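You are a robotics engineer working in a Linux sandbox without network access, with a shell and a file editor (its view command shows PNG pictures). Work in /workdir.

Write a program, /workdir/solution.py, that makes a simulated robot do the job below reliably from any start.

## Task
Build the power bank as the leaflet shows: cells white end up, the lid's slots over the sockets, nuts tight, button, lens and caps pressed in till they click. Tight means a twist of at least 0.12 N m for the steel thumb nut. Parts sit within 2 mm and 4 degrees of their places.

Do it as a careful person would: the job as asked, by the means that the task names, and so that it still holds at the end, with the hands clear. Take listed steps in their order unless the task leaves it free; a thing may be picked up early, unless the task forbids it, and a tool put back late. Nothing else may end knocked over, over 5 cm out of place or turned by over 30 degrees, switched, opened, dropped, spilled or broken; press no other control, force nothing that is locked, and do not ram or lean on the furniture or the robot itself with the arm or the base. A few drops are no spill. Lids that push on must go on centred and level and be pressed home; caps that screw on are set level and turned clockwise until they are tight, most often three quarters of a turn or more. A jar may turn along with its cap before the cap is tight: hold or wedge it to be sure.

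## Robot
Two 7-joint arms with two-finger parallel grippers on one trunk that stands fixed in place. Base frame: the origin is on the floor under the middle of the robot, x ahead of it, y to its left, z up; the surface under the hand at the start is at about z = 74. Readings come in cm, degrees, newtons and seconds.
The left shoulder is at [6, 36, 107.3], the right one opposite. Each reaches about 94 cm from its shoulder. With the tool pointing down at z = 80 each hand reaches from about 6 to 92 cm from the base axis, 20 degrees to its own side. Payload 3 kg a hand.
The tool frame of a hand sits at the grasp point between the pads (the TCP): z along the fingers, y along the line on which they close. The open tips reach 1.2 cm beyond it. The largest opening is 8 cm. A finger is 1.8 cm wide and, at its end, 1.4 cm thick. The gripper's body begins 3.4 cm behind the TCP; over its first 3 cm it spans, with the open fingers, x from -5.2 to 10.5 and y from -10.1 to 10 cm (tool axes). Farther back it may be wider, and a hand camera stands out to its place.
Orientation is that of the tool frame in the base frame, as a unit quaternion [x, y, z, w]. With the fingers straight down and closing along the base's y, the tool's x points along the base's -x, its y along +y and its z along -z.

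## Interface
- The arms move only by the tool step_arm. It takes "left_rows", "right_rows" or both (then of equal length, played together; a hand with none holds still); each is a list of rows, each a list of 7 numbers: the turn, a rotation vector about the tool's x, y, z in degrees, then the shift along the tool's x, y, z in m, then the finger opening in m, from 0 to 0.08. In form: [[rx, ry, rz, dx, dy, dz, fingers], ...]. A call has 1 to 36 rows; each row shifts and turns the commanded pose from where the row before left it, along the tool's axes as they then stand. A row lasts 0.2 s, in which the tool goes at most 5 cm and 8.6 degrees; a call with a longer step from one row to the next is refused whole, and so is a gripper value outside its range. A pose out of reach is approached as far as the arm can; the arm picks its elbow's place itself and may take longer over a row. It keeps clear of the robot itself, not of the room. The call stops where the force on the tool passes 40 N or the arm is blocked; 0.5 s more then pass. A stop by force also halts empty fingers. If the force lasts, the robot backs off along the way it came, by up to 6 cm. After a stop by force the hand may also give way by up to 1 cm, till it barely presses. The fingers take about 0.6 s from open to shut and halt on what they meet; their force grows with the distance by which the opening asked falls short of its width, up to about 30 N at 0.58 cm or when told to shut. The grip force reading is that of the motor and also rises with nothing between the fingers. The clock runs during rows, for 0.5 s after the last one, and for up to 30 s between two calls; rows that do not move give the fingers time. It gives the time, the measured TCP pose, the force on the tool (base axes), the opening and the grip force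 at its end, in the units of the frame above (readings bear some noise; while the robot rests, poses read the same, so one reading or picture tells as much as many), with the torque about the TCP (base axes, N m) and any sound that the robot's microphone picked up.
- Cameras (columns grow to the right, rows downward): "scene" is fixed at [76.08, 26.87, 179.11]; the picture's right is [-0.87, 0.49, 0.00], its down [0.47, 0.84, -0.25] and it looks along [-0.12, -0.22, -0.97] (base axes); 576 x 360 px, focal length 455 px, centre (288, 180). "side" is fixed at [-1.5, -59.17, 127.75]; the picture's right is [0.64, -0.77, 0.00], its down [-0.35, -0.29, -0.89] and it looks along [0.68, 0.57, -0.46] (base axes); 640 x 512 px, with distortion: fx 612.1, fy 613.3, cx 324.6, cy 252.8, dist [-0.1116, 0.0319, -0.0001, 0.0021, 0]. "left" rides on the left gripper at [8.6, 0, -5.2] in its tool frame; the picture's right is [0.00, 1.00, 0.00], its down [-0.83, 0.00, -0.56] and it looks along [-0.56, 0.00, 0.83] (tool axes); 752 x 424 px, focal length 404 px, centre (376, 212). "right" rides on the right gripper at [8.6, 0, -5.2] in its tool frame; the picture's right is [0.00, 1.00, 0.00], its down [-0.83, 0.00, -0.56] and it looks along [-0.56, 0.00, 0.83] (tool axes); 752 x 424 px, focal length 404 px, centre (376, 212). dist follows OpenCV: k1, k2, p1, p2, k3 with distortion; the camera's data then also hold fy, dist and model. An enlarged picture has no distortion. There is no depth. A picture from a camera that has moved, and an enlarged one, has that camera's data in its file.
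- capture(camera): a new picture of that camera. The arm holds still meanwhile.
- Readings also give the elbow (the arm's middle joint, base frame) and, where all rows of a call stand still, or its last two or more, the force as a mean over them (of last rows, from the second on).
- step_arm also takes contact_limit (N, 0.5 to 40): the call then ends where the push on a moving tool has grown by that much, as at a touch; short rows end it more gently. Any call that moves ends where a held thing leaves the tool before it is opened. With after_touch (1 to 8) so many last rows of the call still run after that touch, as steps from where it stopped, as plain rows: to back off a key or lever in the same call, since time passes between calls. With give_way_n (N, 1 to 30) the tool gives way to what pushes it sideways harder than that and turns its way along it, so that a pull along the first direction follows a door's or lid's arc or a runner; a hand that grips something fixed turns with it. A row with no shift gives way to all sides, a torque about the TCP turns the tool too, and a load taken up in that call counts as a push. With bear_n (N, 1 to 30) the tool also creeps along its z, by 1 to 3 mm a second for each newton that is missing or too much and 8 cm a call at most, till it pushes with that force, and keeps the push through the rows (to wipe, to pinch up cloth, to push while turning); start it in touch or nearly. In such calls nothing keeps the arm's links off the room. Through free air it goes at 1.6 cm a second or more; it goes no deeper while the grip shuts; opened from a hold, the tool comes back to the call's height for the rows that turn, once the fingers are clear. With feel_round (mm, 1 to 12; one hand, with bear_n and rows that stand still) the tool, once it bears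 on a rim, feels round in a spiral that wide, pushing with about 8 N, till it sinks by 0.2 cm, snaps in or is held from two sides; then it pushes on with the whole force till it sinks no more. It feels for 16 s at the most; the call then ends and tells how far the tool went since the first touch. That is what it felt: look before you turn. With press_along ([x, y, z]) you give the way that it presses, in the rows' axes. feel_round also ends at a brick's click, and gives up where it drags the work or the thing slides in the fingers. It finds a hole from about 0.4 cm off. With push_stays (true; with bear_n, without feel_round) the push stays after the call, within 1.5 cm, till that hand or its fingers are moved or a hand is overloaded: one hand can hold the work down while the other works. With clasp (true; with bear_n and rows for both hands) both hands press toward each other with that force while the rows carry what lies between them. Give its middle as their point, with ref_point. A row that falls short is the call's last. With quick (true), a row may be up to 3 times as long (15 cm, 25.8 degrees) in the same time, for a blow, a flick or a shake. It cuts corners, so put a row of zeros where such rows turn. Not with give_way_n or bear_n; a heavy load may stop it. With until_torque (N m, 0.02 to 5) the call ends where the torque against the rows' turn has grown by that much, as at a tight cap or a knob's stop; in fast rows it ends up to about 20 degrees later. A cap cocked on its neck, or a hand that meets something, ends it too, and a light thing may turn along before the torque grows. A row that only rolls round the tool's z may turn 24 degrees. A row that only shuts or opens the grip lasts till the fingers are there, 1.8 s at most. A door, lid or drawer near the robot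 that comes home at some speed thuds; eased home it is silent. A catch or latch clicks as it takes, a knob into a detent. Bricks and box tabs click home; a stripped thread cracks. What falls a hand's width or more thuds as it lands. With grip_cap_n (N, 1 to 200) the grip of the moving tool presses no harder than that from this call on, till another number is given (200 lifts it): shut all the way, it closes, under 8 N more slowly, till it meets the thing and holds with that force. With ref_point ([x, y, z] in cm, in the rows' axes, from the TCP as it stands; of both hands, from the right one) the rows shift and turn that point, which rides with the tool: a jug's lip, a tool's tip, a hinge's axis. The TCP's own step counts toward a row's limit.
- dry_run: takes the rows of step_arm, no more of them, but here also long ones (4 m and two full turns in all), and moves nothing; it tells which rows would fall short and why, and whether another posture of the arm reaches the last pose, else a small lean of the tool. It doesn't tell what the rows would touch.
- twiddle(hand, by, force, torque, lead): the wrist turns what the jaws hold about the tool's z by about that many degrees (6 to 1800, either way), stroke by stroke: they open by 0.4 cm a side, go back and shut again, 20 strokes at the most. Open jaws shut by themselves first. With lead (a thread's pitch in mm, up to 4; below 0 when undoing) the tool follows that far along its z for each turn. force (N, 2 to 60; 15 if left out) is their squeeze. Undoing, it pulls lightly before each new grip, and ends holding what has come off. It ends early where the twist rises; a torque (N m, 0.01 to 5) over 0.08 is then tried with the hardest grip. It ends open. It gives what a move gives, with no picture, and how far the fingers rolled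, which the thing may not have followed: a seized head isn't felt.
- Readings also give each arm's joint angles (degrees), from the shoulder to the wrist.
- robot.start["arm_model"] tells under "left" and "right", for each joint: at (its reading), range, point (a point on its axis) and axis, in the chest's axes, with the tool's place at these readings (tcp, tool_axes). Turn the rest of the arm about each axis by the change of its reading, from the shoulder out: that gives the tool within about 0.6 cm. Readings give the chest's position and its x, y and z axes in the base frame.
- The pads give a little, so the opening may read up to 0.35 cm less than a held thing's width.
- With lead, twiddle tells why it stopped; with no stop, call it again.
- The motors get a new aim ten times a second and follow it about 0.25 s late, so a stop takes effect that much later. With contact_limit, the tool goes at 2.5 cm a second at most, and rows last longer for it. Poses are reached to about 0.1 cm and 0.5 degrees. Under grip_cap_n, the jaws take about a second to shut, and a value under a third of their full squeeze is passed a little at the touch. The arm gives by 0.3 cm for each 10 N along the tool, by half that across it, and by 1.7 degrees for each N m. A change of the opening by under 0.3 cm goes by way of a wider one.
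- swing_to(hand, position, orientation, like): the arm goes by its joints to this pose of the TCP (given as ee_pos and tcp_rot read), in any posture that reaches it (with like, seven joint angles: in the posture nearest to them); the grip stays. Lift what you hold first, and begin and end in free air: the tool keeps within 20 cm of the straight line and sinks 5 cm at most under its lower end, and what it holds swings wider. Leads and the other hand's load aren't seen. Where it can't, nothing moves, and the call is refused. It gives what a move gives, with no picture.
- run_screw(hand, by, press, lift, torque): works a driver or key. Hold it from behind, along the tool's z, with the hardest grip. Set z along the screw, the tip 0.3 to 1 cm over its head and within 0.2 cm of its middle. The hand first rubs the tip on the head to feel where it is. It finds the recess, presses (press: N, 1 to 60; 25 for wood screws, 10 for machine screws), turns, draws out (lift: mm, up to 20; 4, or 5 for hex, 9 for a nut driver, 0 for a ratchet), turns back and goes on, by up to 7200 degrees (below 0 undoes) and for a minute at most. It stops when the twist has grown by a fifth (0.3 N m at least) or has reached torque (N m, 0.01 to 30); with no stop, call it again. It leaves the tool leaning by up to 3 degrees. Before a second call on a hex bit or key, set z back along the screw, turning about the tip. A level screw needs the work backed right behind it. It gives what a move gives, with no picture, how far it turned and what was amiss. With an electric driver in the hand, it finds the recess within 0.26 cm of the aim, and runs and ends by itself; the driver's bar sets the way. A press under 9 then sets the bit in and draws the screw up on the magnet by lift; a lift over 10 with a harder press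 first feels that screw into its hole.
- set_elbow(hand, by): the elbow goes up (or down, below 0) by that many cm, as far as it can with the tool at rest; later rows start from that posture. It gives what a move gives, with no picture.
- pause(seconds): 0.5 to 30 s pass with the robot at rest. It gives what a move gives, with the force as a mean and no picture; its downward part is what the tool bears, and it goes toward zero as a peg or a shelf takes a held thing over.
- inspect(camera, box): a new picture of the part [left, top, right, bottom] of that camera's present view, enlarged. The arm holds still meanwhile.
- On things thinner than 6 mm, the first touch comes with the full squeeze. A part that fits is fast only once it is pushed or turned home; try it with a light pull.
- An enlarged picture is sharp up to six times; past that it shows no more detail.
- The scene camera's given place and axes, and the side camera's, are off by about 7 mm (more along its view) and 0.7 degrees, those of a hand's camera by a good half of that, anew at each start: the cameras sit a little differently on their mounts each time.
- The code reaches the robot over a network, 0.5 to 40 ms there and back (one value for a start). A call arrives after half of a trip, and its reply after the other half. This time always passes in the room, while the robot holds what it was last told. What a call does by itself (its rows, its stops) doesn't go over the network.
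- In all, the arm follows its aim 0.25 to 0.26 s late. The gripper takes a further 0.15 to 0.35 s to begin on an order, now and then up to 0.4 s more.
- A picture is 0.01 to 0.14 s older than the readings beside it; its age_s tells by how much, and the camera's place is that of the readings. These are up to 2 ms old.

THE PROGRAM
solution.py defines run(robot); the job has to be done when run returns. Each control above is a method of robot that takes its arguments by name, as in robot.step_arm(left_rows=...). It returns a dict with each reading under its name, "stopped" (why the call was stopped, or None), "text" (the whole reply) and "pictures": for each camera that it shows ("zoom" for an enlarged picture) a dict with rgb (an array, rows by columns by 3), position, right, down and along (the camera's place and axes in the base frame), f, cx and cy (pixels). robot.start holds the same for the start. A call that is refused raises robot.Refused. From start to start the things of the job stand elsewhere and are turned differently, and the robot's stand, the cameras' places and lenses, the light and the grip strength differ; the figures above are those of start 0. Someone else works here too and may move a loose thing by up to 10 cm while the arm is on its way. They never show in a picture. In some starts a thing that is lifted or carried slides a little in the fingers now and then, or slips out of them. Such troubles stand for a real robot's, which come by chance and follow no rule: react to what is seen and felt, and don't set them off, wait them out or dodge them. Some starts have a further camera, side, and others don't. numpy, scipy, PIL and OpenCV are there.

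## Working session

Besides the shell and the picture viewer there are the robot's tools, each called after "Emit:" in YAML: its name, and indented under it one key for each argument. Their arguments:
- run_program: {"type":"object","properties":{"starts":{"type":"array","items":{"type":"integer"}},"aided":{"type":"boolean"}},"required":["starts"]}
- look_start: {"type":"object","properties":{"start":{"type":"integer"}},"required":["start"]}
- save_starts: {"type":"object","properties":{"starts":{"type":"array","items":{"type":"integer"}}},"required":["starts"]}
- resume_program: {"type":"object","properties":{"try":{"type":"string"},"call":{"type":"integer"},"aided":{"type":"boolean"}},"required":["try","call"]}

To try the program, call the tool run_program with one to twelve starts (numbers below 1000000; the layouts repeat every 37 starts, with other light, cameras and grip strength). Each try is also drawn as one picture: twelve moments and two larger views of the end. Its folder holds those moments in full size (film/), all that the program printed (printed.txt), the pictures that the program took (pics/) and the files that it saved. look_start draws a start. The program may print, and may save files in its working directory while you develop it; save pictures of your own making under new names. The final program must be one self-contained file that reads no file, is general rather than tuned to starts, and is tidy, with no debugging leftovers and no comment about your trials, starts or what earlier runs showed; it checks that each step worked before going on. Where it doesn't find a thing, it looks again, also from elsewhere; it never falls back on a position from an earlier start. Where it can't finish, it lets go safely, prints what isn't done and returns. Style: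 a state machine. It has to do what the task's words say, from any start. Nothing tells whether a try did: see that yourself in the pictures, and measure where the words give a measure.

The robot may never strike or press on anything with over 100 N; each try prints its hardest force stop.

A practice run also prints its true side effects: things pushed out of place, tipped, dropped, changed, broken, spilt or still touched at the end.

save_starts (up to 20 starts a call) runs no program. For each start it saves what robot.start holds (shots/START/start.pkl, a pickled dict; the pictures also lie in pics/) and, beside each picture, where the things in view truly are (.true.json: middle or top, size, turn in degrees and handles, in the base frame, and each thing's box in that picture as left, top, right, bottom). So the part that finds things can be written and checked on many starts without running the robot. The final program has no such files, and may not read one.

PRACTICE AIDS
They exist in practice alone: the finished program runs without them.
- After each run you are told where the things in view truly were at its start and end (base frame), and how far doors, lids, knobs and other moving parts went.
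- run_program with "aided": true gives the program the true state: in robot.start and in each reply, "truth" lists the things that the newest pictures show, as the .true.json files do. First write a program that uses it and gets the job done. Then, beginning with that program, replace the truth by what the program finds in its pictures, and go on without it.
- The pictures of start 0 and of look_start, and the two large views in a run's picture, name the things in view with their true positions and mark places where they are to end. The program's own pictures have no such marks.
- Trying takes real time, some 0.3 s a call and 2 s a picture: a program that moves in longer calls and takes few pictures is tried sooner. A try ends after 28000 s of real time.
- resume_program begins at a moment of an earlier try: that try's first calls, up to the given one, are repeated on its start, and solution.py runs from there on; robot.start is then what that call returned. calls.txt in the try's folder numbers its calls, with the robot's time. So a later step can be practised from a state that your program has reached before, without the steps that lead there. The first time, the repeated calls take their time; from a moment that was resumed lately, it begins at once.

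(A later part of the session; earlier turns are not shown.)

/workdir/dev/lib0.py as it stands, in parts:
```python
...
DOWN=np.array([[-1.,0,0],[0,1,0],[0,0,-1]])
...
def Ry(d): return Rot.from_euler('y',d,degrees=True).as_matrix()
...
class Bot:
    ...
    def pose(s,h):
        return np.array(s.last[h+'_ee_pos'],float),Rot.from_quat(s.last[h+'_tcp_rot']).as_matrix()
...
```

Emit:
run_program:
  starts: [0]
  aided: true

```text
start 0: the program ran to its end; ended at 70 s after 58 calls; force stops 0; side effects: none; picture: runs/007_start0/film.png
truly, at the start (base frame, cm): lithium cell middle [56.5, 39.7, 77.2], turned 61.0 degrees; lithium cell middle [51.1, 18.5, 77.6], turned -53.0 degrees; lithium cell middle [50.4, 14.1, 77.6], turned -6.0 degrees; lithium cell middle [49.6, 9.8, 77.6], turned 41.0 degrees; lithium cell middle [69.9, 34.7, 77.2], turned 99.0 degrees; lithium cell middle [69.1, 23.9, 77.2], turned -16.0 degrees; lithium cell middle [55.1, 13.3, 77.6], turned -178.0 degrees; lithium cell middle [58.2, 2.9, 77.2], turned -129.0 degrees; upright charging board middle [76.2, -12.0, 77.4], turned -90.0 degrees; contact bar middle [60.7, -37.9, 74.4], turned 8.0 degrees; contact bar middle [81.7, -18.2, 74.4], turned 103.0 degrees; socket board middle [67.5, -12.0, 76.7], turned -90.0 degrees; aluminium sleeve middle [77.5, 24.6, 77.9], turned -53.0 degrees; power bank lid middle [74.5, -26.0, 76.5], turned -90.0 degrees; steel thumb nut middle [62.9, 18.7, 74.6], turned 131.0 degrees; steel thumb nut middle [39.2, -23.0, 74.6], turned -148.0 degrees
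truly, at the end (base frame, cm): lithium cell middle [56.5, 39.7, 77.2], turned 61.0 degrees; lithium cell middle [51.1, 18.5, 77.6], turned -53.0 degrees; lithium cell middle [50.4, 14.1, 77.6], turned -6.0 degrees; lithium cell middle [49.6, 9.8, 77.6], turned 41.0 degrees; lithium cell middle [69.9, 34.7, 77.2], turned 99.0 degrees; lithium cell middle [69.1, 23.9, 77.2], turned -16.0 degrees; lithium cell middle [55.1, 13.3, 77.6], turned -178.0 degrees; lithium cell middle [58.2, 2.9, 77.2], turned -129.0 degrees; upright charging board middle [76.2, -12.0, 77.4], turned -90.0 degrees; contact bar middle [60.7, -37.9, 74.4], turned 8.0 degrees; contact bar middle [81.7, -18.2, 74.4], turned 103.0 degrees; socket board middle [67.5, -12.0, 76.7], turned -90.0 degrees; aluminium sleeve middle [77.5, 24.6, 77.9], turned -53.0 degrees; power bank lid middle [74.5, -26.0, 76.5], turned -90.0 degrees; steel thumb nut middle [62.9, 18.7, 74.6], turned 131.0 degrees; steel thumb nut middle [39.2, -23.0, 74.6], turned -148.0 degrees
01 20.9 [12.6, 21.4, 4.6, 108.8, -2.2, 49.9, 18.4]
y-1 hold [ 66.   -18.66  94.59] [0. 0. 0.] [0.2, 0.8, -0.8] 8.01 22.6 [12.0, 21.1, 4.4, 109.3, -2.1, 49.7, 17.5]
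y-1 hold [ 65.98 -19.73  94.66] [0. 0. 0.] [-0.1, -0.2, -0.8] 8.01 24.3 [11.3, 20.5, 4.2, 110.0, -1.9, 49.5, 16.4]
z-1 slow [ 66.   -19.72  93.75] [0. 0. 0.] [0.4, -0.2, 0.4] 8.01 26.8 [11.3, 21.4, 4.1, 110.2, -2.0, 48.5, 16.5]
z-1 slow [ 66.   -19.74  92.68] [0. 0. 0.] [-0.1, 0.7, 0.7] 8.01 29.4 [11.3, 22.3, 4.1, 110.6, -2.1, 47.2, 16.6]
z-1 slow [ 66.02 -19.7   91.62] [0. 0. 0.] [0.6, 0.3, 0.0] 8.01 31.9 [11.4, 23.3, 4.0, 110.8, -2.2, 46.0, 16.7]
z-1 slow [ 65.94 -19.72  90.8 ] [0. 0. 0.] [0.1, -0.8, -0.4] 8.01 34.4 [11.4, 24.0, 4.0, 111.2, -2.3, 44.9, 16.7]
z+1 slow [ 65.97 -19.76  91.69] [0. 0. 0.] [0.0, 0.5, 0.7] 8.01 36.9 [11.4, 23.1, 4.0, 110.9, -2.2, 46.0, 16.6]
z+1 slow [ 65.99 -19.7   92.64] [0. 0. 0.] [-0.1, -0.5, 0.7] 8.01 39.4 [11.4, 22.3, 4.1, 110.6, -2.1, 47.1, 16.6]
z+1 slow [ 65.97 -19.73  93.67] [0. 0. 0.] [0.9, 0.7, -0.3] 8.01 42.0 [11.3, 21.4, 4.1, 110.3, -2.0, 48.3, 16.5]
z+1 slow [ 66.02 -19.78  94.7 ] [0. 0. 0.] [1.1, 0.3, -1.7] 8.01 44.5 [11.3, 20.5, 4.2, 109.9, -1.9, 49.6, 16.4]
ry .3 [ 66.02 -19.78  94.69] [0. 0. 0.] [0.0, 0.0, 0.1] 8.01 45.2 [11.3, 20.6, 4.2, 109.9, -1.9, 49.6, 16.4]
ry .3 [ 65.95 -19.73  94.69] [0.34 0.46 0.  ] [-0.2, 0.3, 0.2] 8.01 45.9 [11.1, 20.6, 4.3, 109.7, -1.5, 50.0, 16.1]
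ry .3 [ 65.95 -19.73  94.67] [-0.23  0.69  0.  ] [-0.6, -0.4, -0.4] 8.01 46.6 [11.3, 20.8, 4.2, 109.4, -1.9, 50.6, 16.5]
ry .3 [ 65.96 -19.73  94.67] [0.11 1.15 0.  ] [-0.6, -0.1, 0.2] 8.01 47.4 [11.1, 21.0, 4.3, 109.0, -1.5, 51.1, 16.1]
move right [ 70.82 -26.    89.88] err [0.09 0.13 0.15] [-0.11  0.04 -0.11] None []
move right [ 74.07 -26.    90.38] err [-0.09 -0.03 -0.05] [0.2  0.06 0.26] None []
move right [ 67.   -26.    90.35] err [ 0.2  -0.14 -0.12] [-0.24 -0.21 -0.09] None []
move right [ 72.14 -28.82  89.88] err [-0.14  0.07 -0.05] [-0.08  0.42 -0.16] None []
move right [ 72.14 -23.18  89.88] err [-0.09  0.    0.09] [-0.11  0.    0.31] None []
move right [ 73.57 -20.73  92.36] err [-0.04  0.1   0.03] [-0.03  0.02 -0.23] None []
move right [ 73.57 -31.27  92.36] err [ 0.12 -0.08 -0.08] [ 0.29  0.24 -0.34] None []
move right [ 75.6  -25.37  88.43] err [ 0.02 -0.11  0.25] [-0.18 -0.26  0.49] None []
move right [ 75.6  -26.63  88.43] err [ 0.06  0.03 -0.09] [-0.07  0.39 -0.13] None []
move right [ 76.34 -29.18  89.88] err [-0.15  0.    0.02] [-0.08  0.01 -0.41] None []
```

```bash
cd /workdir; R=$(ls -d runs/* | tail -1); cat $R/printed.txt | head -30
```

```text
move right [ 66 -20  95] err [-0.08 -0.1   0.07] [0.   0.11 0.  ] None []
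zero [ 65.88 -20.1   95.04] [0. 0. 0.] [-0.2, 0.1, 0.1] 8.01 2.3 [11.1, 19.9, 4.1, 110.3, -1.8, 49.8, 16.1]
zero [ 65.88 -20.1   95.05] [0. 0. 0.] [0.1, -0.7, -0.4] 8.01 3.0 [11.0, 19.9, 4.1, 110.3, -1.8, 49.8, 16.1]
zero [ 65.88 -20.1   95.04] [0. 0. 0.] [0.4, -0.2, -0.6] 8.01 3.7 [11.0, 19.9, 4.1, 110.3, -1.8, 49.8, 16.1]
zero [ 65.88 -20.1   95.04] [0. 0. 0.] [0.3, 0.2, 0.1] 8.01 4.4 [11.0, 19.9, 4.1, 110.3, -1.8, 49.8, 16.1]
[ 65.88 -20.1   95.04]
y+.05 [ 65.95 -20.02  95.05] [0. 0. 0.] [0.3, 0.7, 0.4] 8.01 6.7 [11.1, 20.0, 4.1, 110.1, -1.8, 49.9, 16.2]
y+.05 [ 65.97 -19.92  95.05] [0. 0. 0.] [-0.7, 0.2, 0.1] 8.01 7.4 [11.2, 20.1, 4.1, 110.0, -1.9, 50.0, 16.2]
y+.05 [ 65.97 -19.92  95.04] [0. 0. 0.] [0.0, -0.9, -0.3] 8.01 8.1 [11.2, 20.1, 4.1, 110.0, -1.9, 49.9, 16.2]
y+.05 [ 66.03 -19.84  95.05] [0. 0. 0.] [-0.3, 0.1, 0.2] 8.01 8.8 [11.2, 20.2, 4.1, 109.8, -1.9, 50.0, 16.3]
y+.05 [ 66.03 -19.84  95.04] [0. 0. 0.] [-0.6, -0.1, 0.1] 8.01 9.5 [11.2, 20.2, 4.1, 109.8, -1.9, 50.0, 16.3]
y+.05 [ 65.91 -19.78  95.05] [0. 0. 0.] [-0.3, 0.0, 0.2] 8.01 10.2 [11.3, 20.1, 4.2, 110.0, -1.9, 49.9, 16.4]
z-.05 [ 65.96 -19.78  94.94] [0. 0. 0.] [-0.2, -0.3, 0.2] 8.01 11.0 [11.3, 20.2, 4.2, 110.0, -1.9, 49.8, 16.4]
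z-.05 [ 65.96 -19.78  94.95] [0. 0. 0.] [-0.6, -0.3, -0.1] 8.01 11.7 [11.3, 20.2, 4.2, 110.0, -1.9, 49.8, 16.4]
z-.05 [ 65.98 -19.73  94.82] [0. 0. 0.] [0.1, -0.2, -0.3] 8.01 12.4 [11.3, 20.4, 4.2, 110.0, -1.9, 49.7, 16.4]
z-.05 [ 65.97 -19.74  94.83] [0. 0. 0.] [-0.1, -0.1, -0.7] 8.01 13.1 [11.3, 20.4, 4.2, 110.0, -1.9, 49.7, 16.4]
z-.05 [ 65.97 -19.76  94.74] [0. 0. 0.] [-0.1, 0.3, 0.0] 8.01 13.8 [11.3, 20.5, 4.2, 110.0, -1.9, 49.6, 16.4]
z-.05 [ 65.97 -19.76  94.74] [0. 0. 0.] [0.1, -0.5, 0.0] 8.01 14.6 [11.3, 20.5, 4.2, 110.0, -1.9, 49.6, 16.4]
y+1 [ 65.94 -18.82  94.67] [0. 0. 0.] [0.4, -0.1, -0.1] 8.01 15.3 [11.9, 20.9, 4.4, 109.5, -2.1, 49.8, 17.4]
y+1 [ 65.94 -17.83  94.61] [0. 0. 0.] [0.0, -0.4, -0.6] 8.01 16.0 [12.6, 21.4, 4.6, 108.8, -2.2, 49.9, 18.4]
y+1 [ 65.92 -16.79  94.64] [0. 0. 0.] [0.7, 0.3, 1.1] 8.01 16.7 [13.3, 21.8, 4.9, 108.1, -2.4, 50.2, 19.4]
y+1 [ 65.85 -15.78  94.67] [0. 0. 0.] [0.0, -1.2, -0.2] 8.01 17.4 [14.0, 22.2, 5.1, 107.5, -2.5, 50.5, 20.3]
y-1 hold [ 65.97 -16.76  94.6 ] [0. 0. 0.] [-0.2, -0.5, -0.1] 8.01 19.2 [13.3, 21.9, 4.9, 108.0, -2.4, 50.2, 19.3]
y-1 hold [ 65.91 -17.76  94.62] [0. 0. 0.] [-0.5, -0.3, -0.1] 8.01 20.9 [12.6, 21.4, 4.6, 108.8, -2.2, 49.9, 18.4]
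y-1 hold [ 66.   -18.66  94.59] [0. 0. 0.] [0.2, 0.8, -0.8] 8.01 22.6 [12.0, 21.1, 4.4, 109.3, -2.1, 49.7, 17.5]
y-1 hold [ 65.98 -19.73  94.66] [0. 0. 0.] [-0.1, -0.2, -0.8] 8.01 24.3 [11.3, 20.5, 4.2, 110.0, -1.9, 49.5, 16.4]
z-1 slow [ 66.   -19.72  93.75] [0. 0. 0.] [0.4, -0.2, 0.4] 8.01 26.8 [11.3, 21.4, 4.1, 110.2, -2.0, 48.5, 16.5]
z-1 slow [ 66.   -19.74  92.68] [0. 0. 0.] [-0.1, 0.7, 0.7] 8.01 29.4 [11.3, 22.3, 4.1, 110.6, -2.1, 47.2, 16.6]
z-1 slow [ 66.02 -19.7   91.62] [0. 0. 0.] [0.6, 0.3, 0.0] 8.01 31.9 [11.4, 23.3, 4.0, 110.8, -2.2, 46.0, 16.7]
z-1 slow [ 65.94 -19.72  90.8 ] [0. 0. 0.] [0.1, -0.8, -0.4] 8.01 34.4 [11.4, 24.0, 4.0, 111.2, -2.3, 44.9, 16.7]
```

```bash
cd /workdir; cat > dev/e4.py <<'E'
def run(robot):
    b=Bot(robot)
    R=Ry(8)@DOWN
    rows={}
    for h,y in(('left',18),('right',-28)):
        p0,R0=b.pose(h)
        rows[h]=b.rows(p0,R0,np.array([36,y,124.])-R@np.array([8.65,0,-5.22]),R,0.5)
    n=max(map(len,rows.values()))+1
    for h in rows: rows[h]+=[[0,0,0,0,0,0,0.005]]*(n-len(rows[h]))
    b.last=robot.step_arm(left_rows=rows['left'],right_rows=rows['right'])
    pics=[]
    for h in('left','right'):
        for i in range(2):
            for j in range(2):
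                r=robot.inspect(camera=h,box=[i*376,j*212,i*376+376,j*212+212])
                p=r['pictures']['zoom'];p['hand']=h;pics.append(p)
    pickle.dump({'pics':pics,'truth':r.get('truth')},open('survey.pkl','wb'))
E
cat dev/lib0.py dev/e4.py > solution.py; df -h /workdir | tail -1
```

```text
/dev/vda        252G  1.7G   80G   3% /
```

Emit:
run_program:
  starts: [37,38,39,40]
  aided: true

```text
start 37: the program ran to its end; ended at 2 s after 9 calls; force stops 0; side effects: none; picture: runs/008_start37/film.png
truly, at the start (base frame, cm): lithium cell middle [56.5, 39.7, 77.2], turned 61.0 degrees; lithium cell middle [51.1, 18.5, 77.6], turned -53.0 degrees; lithium cell middle [50.4, 14.1, 77.6], turned -6.0 degrees; lithium cell middle [49.6, 9.8, 77.6], turned 41.0 degrees; lithium cell middle [69.9, 34.7, 77.2], turned 99.0 degrees; lithium cell middle [69.1, 23.9, 77.2], turned -17.0 degrees; lithium cell middle [55.1, 13.3, 77.6], turned -178.0 degrees; lithium cell middle [58.2, 2.9, 77.2], turned -129.0 degrees; upright charging board middle [76.2, -12.0, 77.4], turned -90.0 degrees; contact bar middle [60.7, -37.9, 74.4], turned 8.0 degrees; contact bar middle [81.7, -18.2, 74.4], turned 103.0 degrees; socket board middle [67.5, -12.0, 76.7], turned -90.0 degrees; aluminium sleeve middle [77.5, 24.6, 77.9], turned -53.0 degrees; power bank lid middle [74.5, -26.0, 76.5], turned -90.0 degrees; steel thumb nut middle [62.9, 18.7, 74.6], turned 131.0 degrees; steel thumb nut middle [39.2, -23.1, 74.6], turned -148.0 degrees
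truly, at the end (base frame, cm): lithium cell middle [56.5, 39.7, 77.2], turned 61.0 degrees; lithium cell middle [51.1, 18.5, 77.6], turned -53.0 degrees; lithium cell middle [50.4, 14.1, 77.6], turned -6.0 degrees; lithium cell middle [49.6, 9.8, 77.6], turned 41.0 degrees; lithium cell middle [69.9, 34.7, 77.2], turned 99.0 degrees; lithium cell middle [69.1, 23.9, 77.2], turned -17.0 degrees; lithium cell middle [55.1, 13.3, 77.6], turned -178.0 degrees; lithium cell middle [58.2, 2.9, 77.2], turned -129.0 degrees; upright charging board middle [76.2, -12.0, 77.4], turned -90.0 degrees; contact bar middle [60.7, -37.9, 74.4], turned 8.0 degrees; contact bar middle [81.7, -18.2, 74.4], turned 103.0 degrees; socket board middle [67.5, -12.0, 76.7], turned -90.0 degrees; aluminium sleeve middle [77.5, 24.6, 77.9], turned -53.0 degrees; power bank lid middle [74.5, -26.0, 76.5], turned -90.0 degrees; steel thumb nut middle [62.9, 18.7, 74.6], turned 131.0 degrees; steel thumb nut middle [39.2, -23.1, 74.6], turned -148.0 degrees

start 38: the program ran to its end; ended at 2 s after 9 calls; force stops 0; side effects: none; picture: runs/008_start38/film.png
truly, at the start (base frame, cm): lithium cell middle [45.3, 18.7, 77.2], turned -35.0 degrees; lithium cell middle [60.6, 20.2, 77.6], turned -43.0 degrees; lithium cell middle [54.8, 18.1, 77.2], turned -36.0 degrees; lithium cell middle [51.4, 7.6, 77.2], turned -117.0 degrees; lithium cell middle [72.0, 23.8, 77.2], turned -160.0 degrees; lithium cell middle [65.4, 20.2, 77.6], turned 145.0 degrees; lithium cell middle [61.2, 3.6, 77.2], turned 47.0 degrees; lithium cell middle [78.4, 0.8, 77.2], turned 165.0 degrees; upright charging board middle [75.1, -23.6, 77.4], turned -91.0 degrees; contact bar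 middle [58.7, -10.0, 74.4], turned -125.0 degrees; contact bar middle [44.7, -42.0, 74.4], turned 37.0 degrees; socket board middle [66.4, -23.4, 76.7], turned -91.0 degrees; aluminium sleeve middle [82.0, 28.1, 77.9], turned 96.0 degrees; power bank lid middle [73.1, -37.6, 76.5], turned -91.0 degrees; steel thumb nut middle [65.3, -33.5, 76.0], turned -53.0 degrees; steel thumb nut middle [71.8, -20.9, 76.0], turned -58.0 degrees
truly, at the end (base frame, cm): lithium cell middle [45.3, 18.7, 77.2], turned -35.0 degrees; lithium cell middle [60.6, 20.2, 77.6], turned -43.0 degrees; lithium cell middle [54.8, 18.1, 77.2], turned -36.0 degrees; lithium cell middle [51.4, 7.6, 77.2], turned -117.0 degrees; lithium cell middle [72.0, 23.8, 77.2], turned -160.0 degrees; lithium cell middle [65.4, 20.2, 77.6], turned 145.0 degrees; lithium cell middle [61.2, 3.6, 77.2], turned 47.0 degrees; lithium cell middle [78.4, 0.8, 77.2], turned 165.0 degrees; upright charging board middle [75.1, -23.6, 77.4], turned -91.0 degrees; contact bar middle [58.7, -10.0, 74.4], turned -125.0 degrees; contact bar middle [44.7, -42.0, 74.4], turned 37.0 degrees; socket board middle [66.4, -23.4, 76.7], turned -91.0 degrees; aluminium sleeve middle [82.0, 28.1, 77.9], turned 96.0 degrees; power bank lid middle [73.1, -37.6, 76.5], turned -91.0 degrees; steel thumb nut middle [65.3, -33.5, 76.0], turned -53.0 degrees; steel thumb nut middle [71.8, -20.9, 76.0], turned -58.0 degrees

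start 39: the program ran to its end; ended at 3 s after 9 calls; force stops 0; side effects: none; picture: runs/008_start39/film.png
truly, at the start (base frame, cm): lithium cell middle [47.6, 21.2, 77.2], turned 70.0 degrees; lithium cell middle [60.6, 15.2, 77.6], turned -43.0 degrees; lithium cell middle [60.6, 10.8, 77.6], turned 4.0 degrees; lithium cell middle [46.2, -6.9, 77.2], turned -160.0 degrees; lithium cell middle [85.9, 17.1, 77.2], turned -92.0 degrees; lithium cell middle [65.4, 15.2, 77.6], turned 145.0 degrees; lithium cell middle [65.4, 10.8, 77.6], turned -168.0 degrees; lithium cell middle [78.1, -2.9, 77.2], turned 39.0 degrees; upright charging board middle [76.2, -27.0, 77.4], turned -90.0 degrees; contact bar middle [94.2, -37.8, 74.4], turned 104.0 degrees; contact bar middle [71.4, -49.9, 74.4], turned -176.0 degrees; socket board middle [67.5, -27.0, 76.7], turned -90.0 degrees; aluminium sleeve middle [75.2, 10.0, 77.9], turned -50.0 degrees; power bank lid middle [74.5, -41.0, 76.5], turned -90.0 degrees; steel thumb nut middle [72.7, -22.8, 76.0], turned 36.0 degrees; steel thumb nut middle [60.3, -15.6, 74.6], turned 140.0 degrees
truly, at the end (base frame, cm): lithium cell middle [47.6, 21.2, 77.2], turned 70.0 degrees; lithium cell middle [60.6, 15.2, 77.6], turned -43.0 degrees; lithium cell middle [60.6, 10.8, 77.6], turned 4.0 degrees; lithium cell middle [46.2, -6.9, 77.2], turned -160.0 degrees; lithium cell middle [85.9, 17.1, 77.2], turned -92.0 degrees; lithium cell middle [65.4, 15.2, 77.6], turned 145.0 degrees; lithium cell middle [65.4, 10.8, 77.6], turned -168.0 degrees; lithium cell middle [78.1, -2.9, 77.2], turned 39.0 degrees; upright charging board middle [76.2, -27.0, 77.4], turned -90.0 degrees; contact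 bar middle [94.2, -37.8, 74.4], turned 104.0 degrees; contact bar middle [71.4, -49.9, 74.4], turned -176.0 degrees; socket board middle [67.5, -27.0, 76.7], turned -90.0 degrees; aluminium sleeve middle [75.2, 10.0, 77.9], turned -50.0 degrees; power bank lid middle [74.5, -41.0, 76.5], turned -90.0 degrees; steel thumb nut middle [72.7, -22.8, 76.0], turned 36.0 degrees; steel thumb nut middle [60.3, -15.6, 74.6], turned 140.0 degrees

start 40: the program ran to its end; ended at 2 s after 9 calls; force stops 0; side effects: none; picture: runs/008_start40/film.png
truly, at the start (base frame, cm): lithium cell middle [48.5, 29.0, 77.2], turned -32.0 degrees; lithium cell middle [50.5, 17.2, 77.6], turned -62.0 degrees; lithium cell middle [49.1, 13.0, 77.6], turned -15.0 degrees; lithium cell middle [47.6, 8.9, 77.6], turned 32.0 degrees; lithium cell middle [80.7, 16.0, 77.2], turned 12.0 degrees; lithium cell middle [81.0, 23.3, 77.2], turned 158.0 degrees; lithium cell middle [53.6, 11.4, 77.6], turned 173.0 degrees; lithium cell middle [62.4, 3.8, 77.2], turned 83.0 degrees; upright charging board middle [76.2, -22.0, 77.4], turned -90.0 degrees; contact bar middle [50.8, -26.1, 74.4], turned -124.0 degrees; contact bar middle [43.1, -40.0, 74.4], turned 78.0 degrees; socket board middle [67.5, -22.0, 76.7], turned -90.0 degrees; aluminium sleeve middle [79.7, -6.5, 77.9], turned -116.0 degrees; power bank lid middle [74.5, -36.0, 76.5], turned -90.0 degrees; steel thumb nut middle [61.2, -27.4, 76.0], turned 114.0 degrees; steel thumb nut middle [43.4, -31.6, 74.6], turned -12.0 degrees
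truly, at the end (base frame, cm): lithium cell middle [48.5, 29.0, 77.2], turned -32.0 degrees; lithium cell middle [50.5, 17.2, 77.6], turned -62.0 degrees; lithium cell middle [49.1, 13.0, 77.6], turned -15.0 degrees; lithium cell middle [47.6, 8.9, 77.6], turned 32.0 degrees; lithium cell middle [80.7, 16.0, 77.2], turned 12.0 degrees; lithium cell middle [81.0, 23.3, 77.2], turned 158.0 degrees; lithium cell middle [53.6, 11.4, 77.6], turned 173.0 degrees; lithium cell middle [62.4, 3.8, 77.2], turned 83.0 degrees; upright charging board middle [76.2, -22.0, 77.4], turned -90.0 degrees; contact bar middle [50.8, -26.1, 74.4], turned -124.0 degrees; contact bar middle [43.1, -40.0, 74.4], turned 78.0 degrees; socket board middle [67.5, -22.0, 76.7], turned -90.0 degrees; aluminium sleeve middle [79.7, -6.5, 77.9], turned -116.0 degrees; power bank lid middle [74.5, -36.0, 76.5], turned -90.0 degrees; steel thumb nut middle [61.2, -27.4, 76.0], turned 114.0 degrees; steel thumb nut middle [43.4, -31.6, 74.6], turned -12.0 degrees
```

```bash
cd /workdir; ls runs; R=$(ls -d runs/*_start37 | tail -1); python3 - <<E
import pickle,cv2,numpy as np
d=pickle.load(open('$R/survey.pkl','rb'))['pics']
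im=np.vstack([np.hstack([np.vstack([d[k+0]['rgb'],d[k+1]['rgb']]),np.vstack([d[k+2]['rgb'],d[k+3]['rgb']])])[::-1,::-1] for k in(0,4)])
cv2.imwrite('v/a.png',im[:,:,::-1])
E
```

```text
003_start5
004_start0
005_start0
006_start0
007_start0
008_start37
008_start38
008_start39
008_start40
```

View /workdir/v/a.png

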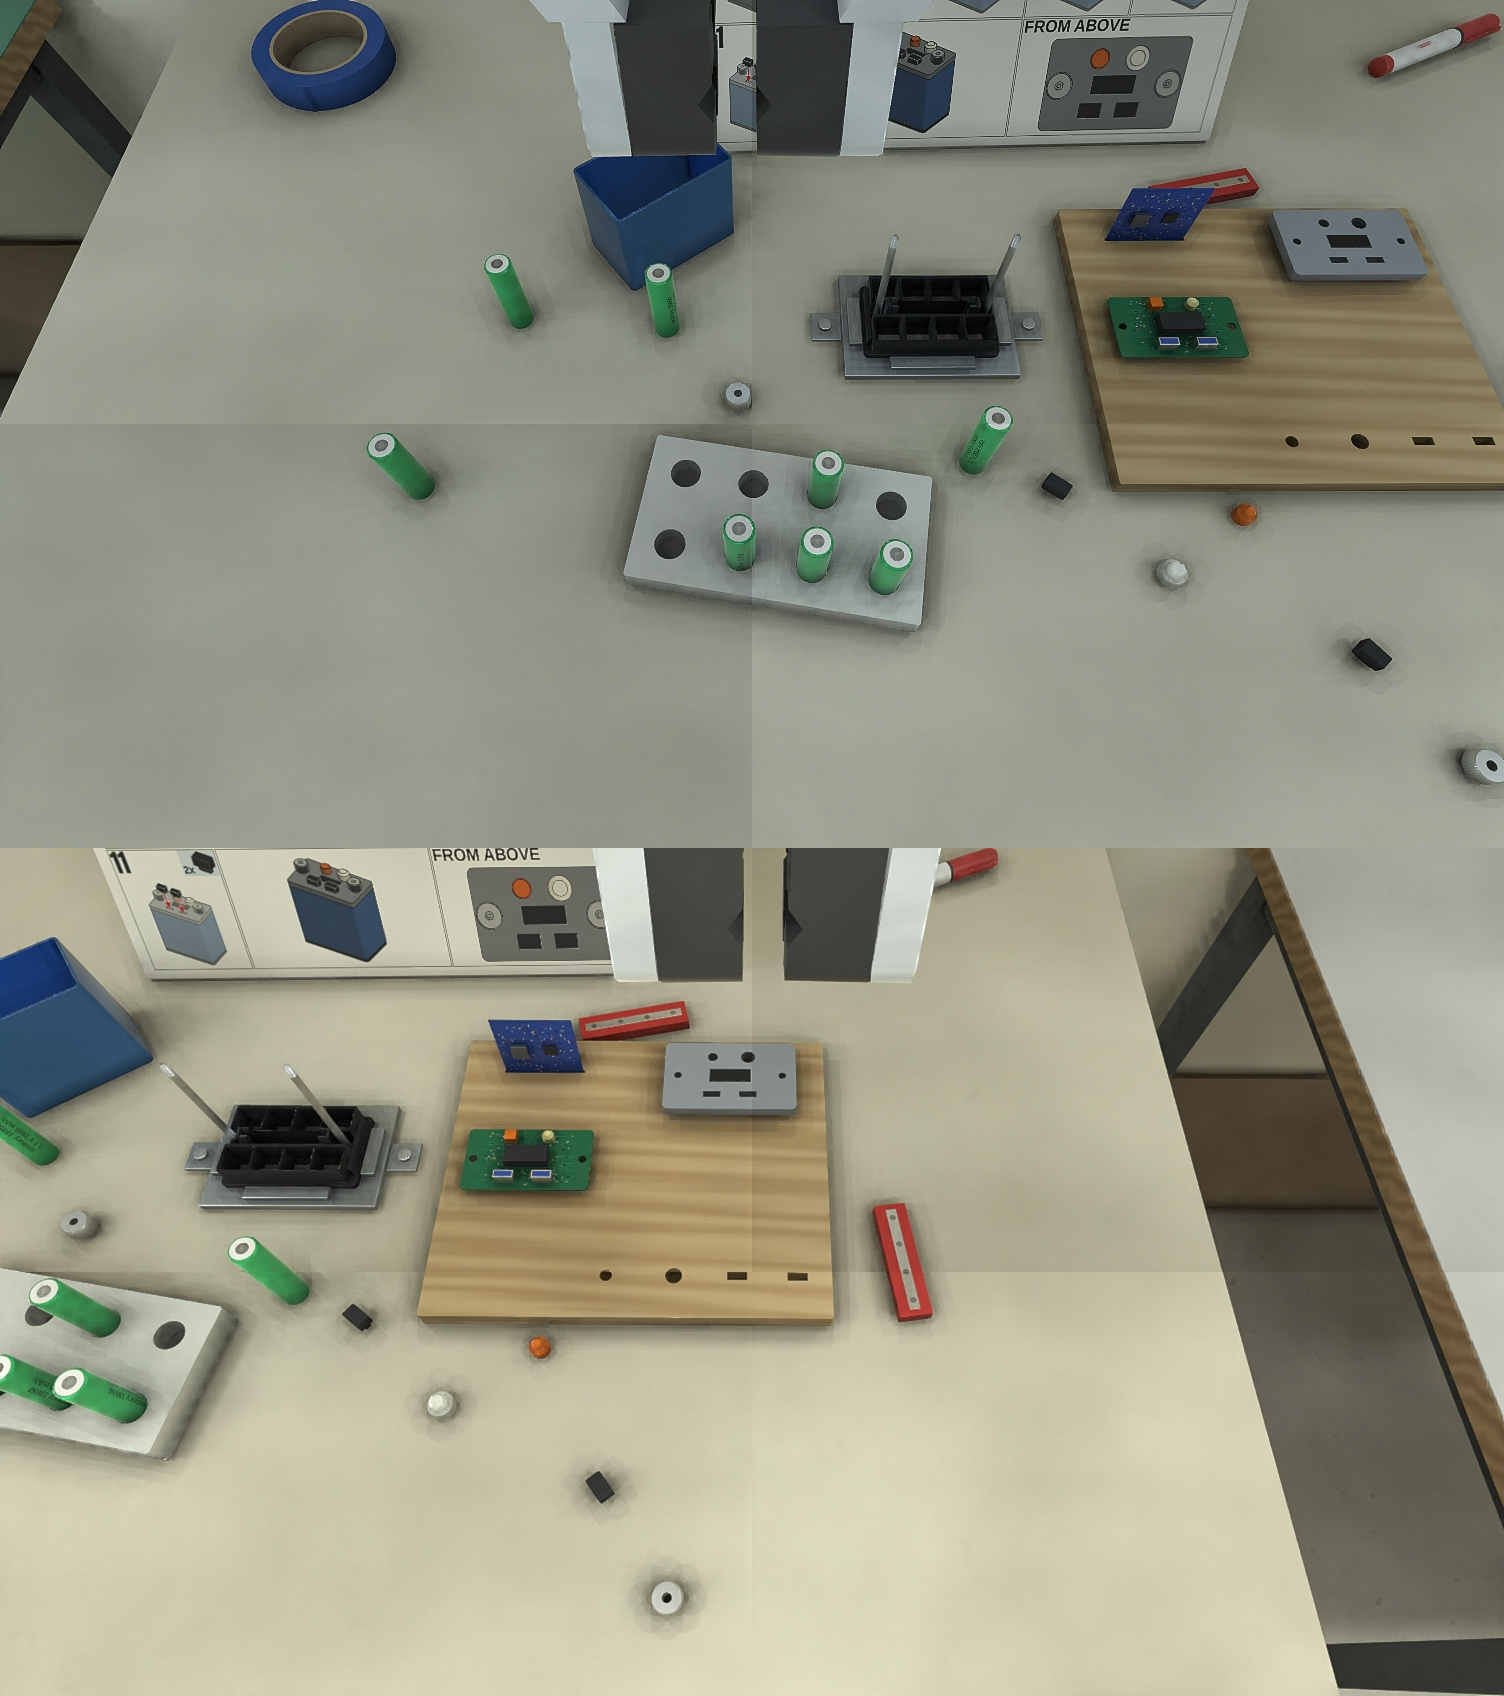

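```bash
cd /workdir; mkdir -p src; cat > src/a_geometry.py <<'E'
import math
from dataclasses import dataclass, field

import cv2
import numpy as np
from scipy.optimize import least_squares
from scipy.spatial.transform import Rotation

# ----------------------------------------------------------------------------------------------
# Geometry. Lengths are in cm, angles in degrees, poses are 4 x 4 matrices.
# ----------------------------------------------------------------------------------------------

EX, EY, EZ = np.eye(3)


def unit(v):
    return np.asarray(v, float) / max(np.linalg.norm(v), 1e-12)


def shift(x=0.0, y=0.0, z=0.0):
    pose = np.eye(4)
    pose[:3, 3] = x, y, z
    return pose


def turn(axis, degrees):
    pose = np.eye(4)
    pose[:3, :3] = cv2.Rodrigues(unit(axis) * math.radians(degrees))[0]
    return pose


def twist(six):
    """The pose made of a shift (three numbers) and a rotation vector (three more)."""
    pose = shift(*six[:3])
    pose[:3, :3] = cv2.Rodrigues(np.radians(np.asarray(six[3:], float)))[0]
    return pose


def untwist(pose):
    return np.r_[pose[:3, 3], Rotation.from_matrix(pose[:3, :3]).as_rotvec(degrees=True)]


def inverse(pose):
    out = np.eye(4)
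    out[:3, :3] = pose[:3, :3].T
    out[:3, 3] = -pose[:3, :3].T @ pose[:3, 3]
    return out


def apply(pose, points):
    return np.asarray(points, float) @ pose[:3, :3].T + pose[:3, 3]


def frame(origin, z, x):
    """The pose at origin whose z axis is z and whose x axis is as near to x as can be."""
    z = unit(z)
    x = unit(np.asarray(x, float) - z * np.dot(x, z))
    pose = shift(*origin)
    pose[:3, :3] = np.array([x, np.cross(z, x), z]).T
    return pose


def placed(pose, origin):
    out = pose.copy()
    out[:3, 3] = origin
    return out


def flat(x, y, z, yaw):
    return shift(x, y, z) @ turn(EZ, yaw)


def yaw_of(pose):
    return math.degrees(math.atan2(pose[1, 0], pose[0, 0]))


def angle_between(a, b):
    return math.degrees(math.acos(np.clip(unit(a) @ unit(b), -1, 1)))


def wrap(degrees, period=360.0):
    return (degrees + period / 2) % period - period / 2


def distance(a, b):
    return float(np.linalg.norm(np.asarray(a, float) - np.asarray(b, float)))
E
cat > src/b_shapes.py <<'E'


# ----------------------------------------------------------------------------------------------
# Shapes: the edges that show in a picture, and convex solids that hide what lies behind them
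# ----------------------------------------------------------------------------------------------

class Shape:
    def __init__(self, spacing=0.25):
        self.spacing = spacing
        self.points = np.zeros((0, 3))
        self.tangents = np.zeros((0, 3))
        self.solids = []        # (normals, offsets): inside is normals @ p <= offsets
        self.barrels = []       # (x, y, z0, z1, r0, r1): their outline depends on the view
        self.skin = np.zeros((0, 3))

    def line(self, a, b):
        a, b = np.array(a, float), np.array(b, float)
        n = max(2, round(distance(a, b) / self.spacing))
        self.points = np.vstack([self.points, a + np.outer((np.arange(n) + 0.5) / n, b - a)])
        self.tangents = np.vstack([self.tangents, np.tile(unit(b - a), (n, 1))])
        return self

    def circle(self, x, y, z, r):
        n = max(14, round(2 * math.pi * r / self.spacing))
        a = 2 * math.pi * (np.arange(n) + 0.5) / n
        self.points = np.vstack([self.points, np.c_[x + r * np.cos(a), y + r * np.sin(a), np.full(n, z)]])
        self.tangents = np.vstack([self.tangents, np.c_[-np.sin(a), np.cos(a), np.zeros(n)]])
        return self

    def rectangle(self, x, y, z, length, width, corner=0.0):
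        a, b = length / 2, width / 2
        for s in (-1, 1):
            self.line((x - a + corner, y + s * b, z), (x + a - corner, y + s * b, z))
            self.line((x + s * a, y - b + corner, z), (x + s * a, y + b - corner, z))
        return self

    def block(self, x, y, z0, z1, length, width):
        """A box that hides things but has no edges to look for."""
        low, high = np.array([x - length / 2, y - width / 2, z0]), np.array([x + length / 2, y + width / 2, z1])
        self.solids.append((np.vstack([np.eye(3), -np.eye(3)]), np.r_[high, -low]))
        axes = [np.linspace(a, b, 2 + int((b - a) / 0.5)) for a, b in zip(low, high)]
        grid = np.stack(np.meshgrid(*axes), -1).reshape(-1, 3)
        self.skin = np.vstack([self.skin, grid[((grid == low) | (grid == high)).any(1)]])
        return self

    def box(self, x, y, z0, z1, length, width, corner=0.0, foot=True):
        self.rectangle(x, y, z1, length, width, corner)
        if foot:
            self.rectangle(x, y, z0, length, width, corner)
        if not corner and z1 - z0 > 0.25:
            for a in (-length / 2, length / 2):
                for b in (-width / 2, width / 2):
                    self.line((x + a, y + b, z0), (x + a, y + b, z1))
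        return self.block(x, y, z0, z1, length, width)

    def barrel(self, x, y, z0, z1, r0, r1=None, rims=(True, True)):
        r1 = r0 if r1 is None else r1
        for z, r, shows in zip((z0, z1), (r0, r1), rims):
            if shows:
                self.circle(x, y, z, r)
        self.barrels.append((x, y, z0, z1, r0, r1))
        a = np.arange(20) * math.pi / 10
        slope = (r0 - r1) / (z1 - z0)
        sides = np.c_[np.cos(a), np.sin(a), np.full(20, slope)] / math.hypot(1, slope)
        offsets = sides @ [x, y, z0] + 0.987 * r0 / math.hypot(1, slope)
        self.solids.append((np.vstack([sides, EZ, -EZ]), np.r_[offsets, z1, -z0]))
        for t in np.linspace(0, 1, 2 + int((z1 - z0) / 0.5)):
            r = r0 + t * (r1 - r0)
            ring = np.c_[x + r * np.cos(a[::2]), y + r * np.sin(a[::2]), np.full(10, z0 + t * (z1 - z0))]
            self.skin = np.vstack([self.skin, ring])
        return self

    def edges(self, eye):
        """Points and tangents of all edges and outlines, for an eye at this place in the shape's frame."""
        points, tangents = [self.points], [self.tangents]
        for x, y, z0, z1, r0, r1 in self.barrels:
            away = math.hypot(eye[0] - x, eye[1] - y)
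            reach = r0 + (r1 - r0) * (eye[2] - z0) / (z1 - z0)
            if away <= abs(reach) * 1.05:
                continue
            n = max(2, round((z1 - z0) / self.spacing))
            for s in (-1, 1):
                a = math.atan2(eye[1] - y, eye[0] - x) + s * math.acos(reach / away)
                low = np.array([x + r0 * math.cos(a), y + r0 * math.sin(a), z0])
                high = np.array([x + r1 * math.cos(a), y + r1 * math.sin(a), z1])
                points.append(low + np.outer((np.arange(n) + 0.5) / n, high - low))
                tangents.append(np.tile(unit(high - low), (n, 1)))
        return np.vstack(points), np.vstack(tangents)

    def hides(self, points, eye, grow=-0.012):
        """Which of the points lie behind or inside this shape, seen from the eye."""
        hidden = np.zeros(len(points), bool)
        for normals, offsets in self.solids:
            room = offsets + grow - points @ normals.T
            rate = (eye - points) @ normals.T
            at = room / np.where(np.abs(rate) < 1e-9, 1e-9, rate)
            enter = np.where(rate <= -1e-9, at, 0.0).max(1)
            leave = np.where(rate > -1e-9, at, 1.0).min(1)
            hidden |= np.maximum(enter, 0.0) < np.minimum(leave, 1.0)
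        return hidden
E
cat > src/c_vision.py <<'E'


# ----------------------------------------------------------------------------------------------
# Pictures, and the fitting of shapes to their edges
# ----------------------------------------------------------------------------------------------

class View:
    """A picture with its camera. `mount` is how the camera truly sits against its given place."""

    def __init__(self, picture, mount=np.eye(4), screens=()):
        self.rgb = np.ascontiguousarray(picture["rgb"])
        self.f = float(picture["f"])
        self.centre = np.array([picture["cx"], picture["cy"]], float) - 0.5
        self.given = frame(picture["position"], picture["along"], picture["right"])
        self.screens = list(screens)    # (shape, pose) of what stands in the way, such as fingers
        self.size = np.array(self.rgb.shape[1::-1])
        self._lab = None
        self.mount(mount)

    def mount(self, mount):
        self.pose = self.given @ mount
        self.eye = self.pose[:3, 3]

    @property
    def lab(self):
        if self._lab is None:
            self._lab = cv2.cvtColor(cv2.GaussianBlur(self.rgb.astype(np.float32) / 255, (0, 0), 0.7),
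                                     cv2.COLOR_RGB2Lab)
        return self._lab

    def project(self, points):
        local = (np.asarray(points, float) - self.eye) @ self.pose[:3, :3]
        return self.centre + self.f * local[..., :2] / np.maximum(local[..., 2:], 1e-3)

    def rays(self, pixels):
        xy = (np.asarray(pixels, float) - self.centre) / self.f
        return np.concatenate([xy, np.ones(xy.shape[:-1] + (1,))], -1) @ self.pose[:3, :3].T

    def on_level(self, pixels, z):
        rays = self.rays(pixels)
        return self.eye + rays * (z - self.eye[2]) / np.minimum(rays[..., 2:], -1e-3)

    def scale(self, point):
        """Pixels to the cm at that point."""
        return self.f / max((point - self.eye) @ self.pose[:3, 2], 1.0)

    def shows(self, points, margin=3, screens=()):
        points = np.atleast_2d(points)
        pixels = self.project(points)
        shown = ((pixels > margin) & (pixels < self.size - 1 - margin)).all(1)
        for shape, pose in [*self.screens, *screens]:
            if shown.any():
                back = inverse(pose)
                shown[shown] = ~shape.hides(apply(back, points[shown]), apply(back, self.eye), 0.04)
        return shown

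    def visible_edges(self, shape, pose, screens=()):
        """The shape's edge points that this view should show, and the edges' normals in the picture."""
        eye = apply(inverse(pose), self.eye)
        points, tangents = shape.edges(eye)
        keep = ~shape.hides(points, eye)
        keep[keep] = self.shows(apply(pose, points[keep]), screens=screens)
        points, tangents = points[keep], tangents[keep]
        along = self.project(apply(pose, points + 0.01 * tangents)) - self.project(apply(pose, points))
        along /= np.maximum(np.linalg.norm(along, axis=1, keepdims=True), 1e-9)
        return points, np.c_[along[:, 1], -along[:, 0]]

    def sample(self, pixels, image=None):
        pixels = np.asarray(pixels, np.float32)
        return cv2.remap(self.lab if image is None else image, pixels[..., 0], pixels[..., 1],
                         cv2.INTER_LINEAR, borderMode=cv2.BORDER_REPLICATE)

    def edge_strength(self, pixels, normals, reach):
        """The change of colour across each edge point, at every whole offset up to reach."""
        offsets = np.arange(-reach - 1, reach + 2)
        grid = pixels[:, None] + offsets[None, :, None] * normals[:, None]
        along = np.c_[-normals[:, 1], normals[:, 0]][:, None]
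        profile = sum(self.sample(grid + k * along) for k in (-1.5, 0, 1.5)) / 3
        change = (profile[:, 2:] - profile[:, :-2]) * [1.0, 1.5, 1.5]
        return np.linalg.norm(change, axis=2)

    def find_edges(self, pixels, normals, reach):
        """For each edge point: the offset of the nearest good edge along its normal, and its strength."""
        strength = self.edge_strength(pixels, normals, reach + 1)
        middle = strength[:, 1:-1]
        peaks = (middle >= strength[:, :-2]) & (middle >= strength[:, 2:])
        offsets = np.arange(-reach, reach + 1)
        worth = np.sqrt(middle) * peaks * np.exp(-0.5 * (offsets / (0.8 * reach)) ** 2)
        best, rows = worth.argmax(1), np.arange(len(pixels))
        before, top, after = (strength[rows, best + k] for k in range(3))
        fraction = 0.5 * (before - after) / np.minimum(before - 2 * top + after, -1e-6)
        return offsets[best] + np.clip(fraction, -0.5, 0.5), top * peaks[rows, best]


FAINT_EDGE = 1.5    # a change of colour (Lab) below this is grain


def match_edges(view, shape, pose, reach_cm, screens=()):
    """Pairs the shape's visible edge points with edges of the picture."""
    points, normals = view.visible_edges(shape, pose, screens)
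    if not len(points):
        return points, normals, np.zeros(0), np.zeros(0)
    pixels = view.project(apply(pose, points))
    reach = int(np.clip(reach_cm * view.scale(pose[:3, 3]), 2, 60))
    offsets, strength = view.find_edges(pixels, normals, reach)
    weights = np.clip((strength - FAINT_EDGE) / (2 * FAINT_EDGE), 0, 1)
    return points, normals, (pixels * normals).sum(1) + offsets, weights
E
cat > dev/dv.py <<'E'
import glob,pickle,sys,os
_src=''.join(open(f).read() for f in sorted(glob.glob('/workdir/src/*.py')))
exec(compile(_src,'src','exec'))
np.set_printoptions(precision=3,suppress=True,linewidth=160)
def load(f): return pickle.load(open(f,'rb'))
def overlay(view,items,scale=1,gain=1.0):
    im=np.clip(255*(view.rgb[:,:,::-1]/255.)**(1/gain),0,255).astype(np.uint8)
    im=cv2.resize(im,None,fx=scale,fy=scale,interpolation=cv2.INTER_CUBIC)
    for k,(shape,pose) in enumerate(items):
        others=[it for j,it in enumerate(items) if j!=k]
        pts,n=view.visible_edges(shape,pose,others)
        for p in view.project(apply(pose,pts)):
            q=((p+0.5)*scale-0.5)*16
            cv2.circle(im,(int(q[0]),int(q[1])),14,[(0,255,255),(255,0,255),(255,255,0)][k%3],-1,cv2.LINE_AA,4)
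    return im
def grid(ims,cols,out,rot=False):
    if rot: ims=[i[::-1,::-1] for i in ims]
    h=max(i.shape[0] for i in ims); w=max(i.shape[1] for i in ims)
    ims=[np.pad(i,((0,h-i.shape[0]),(0,w-i.shape[1]),(0,0))) for i in ims]
    while len(ims)%cols: ims.append(np.zeros_like(ims[0]))
    cv2.imwrite(out,np.vstack([np.hstack(ims[i:i+cols]) for i in range(0,len(ims),cols)]))
def devfit(views,build,p0,reaches,free_mount=False,mount0=np.zeros(6),verbose=True,fixed=()):
    """build(params dict)->(shape,pose). Fits dims+pose (+mount) on edges."""
    names=[k for k in p0 if k not in fixed]; p=dict(p0); m=np.array(mount0,float)
    for reach in reaches:
        for v in views: v.mount(twist(m))
        shape,pose=build(p); data=[]
        for v in views:
            eye=apply(inverse(pose),v.eye); P,T=shape.edges(eye)
            keep=~shape.hides(P,eye); keep[keep]=v.shows(apply(pose,P[keep]))
            pts,n,t,w=match_edges(v,shape,pose,reach)
            data.append((keep,n,t,w,len(P)))
        def res(x):
            q=dict(p); q.update(zip(names,x)); 
            s,po=build(q); out=[]
            for v,(keep,n,t,w,N) in zip(views,data):
                if free_mount: v.mount(twist(x[len(names):]))
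                P,_=s.edges(apply(inverse(po),v.eye))
                if len(P)!=N: out.append(np.full(keep.sum(),50.)); continue
                out.append(((v.project(apply(po,P[keep]))*n).sum(1)-t)*w)
            return np.concatenate(out+[0.3*(np.array(x[:len(names)])-[p[k] for k in names])])
        x0=[p[k] for k in names]+(list(m) if free_mount else [])
        r=least_squares(res,x0,loss='cauchy',f_scale=max(0.5,reach*5),diff_step=None,max_nfev=12)
        p.update(zip(names,map(float,r.x)))
        if free_mount: m=r.x[len(names):]
    for v in views: v.mount(twist(m))
    if verbose:
        e=res(r.x); k=0; o=[]
        for d in data:
            n=d[0].sum(); ee=e[k:k+n][d[3]>0.5]; k+=n; o.append(round(float(np.median(np.abs(ee))),2) if len(ee) else None)
        print('median px',o); print({k:round(v,3) for k,v in p.items()}); print('mount',m)
    return p,m
E
cat > dev/t1.py <<'E'
from dv import *
R='/workdir/runs/007_start0/'
views=[View(load(R+f'cal{k}.pkl')) for k in range(10)]
def lid(p):
    s=Shape(0.27)
    s.rectangle(0,0,0,p['L'],p['W'],0.5)
    for x in(-1,1): s.circle(x*p['sx'],0,0,p['sr']); s.rectangle(x*p['cx'],p['cy'],0,p['cl'],p['cw'],0.05)
    s.circle(p['bx'],p['by'],0,p['br']); s.circle(p['lx'],p['ly'],0,p['lr']); s.rectangle(0,p['wy'],0,p['wl'],p['ww'],0.05)
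    return s,flat(p['x'],p['y'],p['z'],p['yaw'])
p=dict(x=74.5,y=-26,z=76.85,yaw=-90,L=9.6,W=6,sx=3.8,sr=.29,cx=1.3,cy=-1.7,cl=1.25,cw=.55,bx=-1.3,by=1.7,br=.37,lx=1.3,ly=1.7,lr=.52,wy=0,wl=3,ww=1.2)
dims=[k for k in p if k not in('x','y','z','yaw')]
p,m=devfit(views,lid,p,[0.7,0.5,0.3,0.2],True,fixed=dims)
p,m=devfit(views,lid,p,[0.15,0.1,0.05],True,m)
grid([overlay(v,[lid(p)]) for v in views[:6]],2,'/workdir/v/a.png')
E
cd dev; time python3 t1.py
```

```text
median px [0.24, 0.71, 0.61, 0.83, 0.56, 0.64, 0.37, 0.99, 0.31, 0.74]
{'x': 74.481, 'y': -25.932, 'z': 76.911, 'yaw': -90.077, 'L': 9.6, 'W': 6, 'sx': 3.8, 'sr': 0.29, 'cx': 1.3, 'cy': -1.7, 'cl': 1.25, 'cw': 0.55, 'bx': -1.3, 'by': 1.7, 'br': 0.37, 'lx': 1.3, 'ly': 1.7, 'lr': 0.52, 'wy': 0, 'wl': 3, 'ww': 1.2}
mount [-0.36   0.032  0.17   0.343  0.226 -0.163]
median px [0.22, 0.76, 0.48, 0.67, 0.57, 0.48, 0.14, 0.84, 0.21, 0.9]
{'x': 74.48, 'y': -25.932, 'z': 76.912, 'yaw': -90.093, 'L': 9.564, 'W': 5.995, 'sx': 3.785, 'sr': 0.277, 'cx': 1.294, 'cy': -1.691, 'cl': 1.243, 'cw': 0.501, 'bx': -1.297, 'by': 1.696, 'br': 0.365, 'lx': 1.294, 'ly': 1.696, 'lr': 0.516, 'wy': 0.005, 'wl': 2.976, 'ww': 1.183}
mount [-0.344  0.036  0.226  0.354  0.191 -0.156]
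real	0m1.418s
user	0m2.150s
sys	0m0.075s
```

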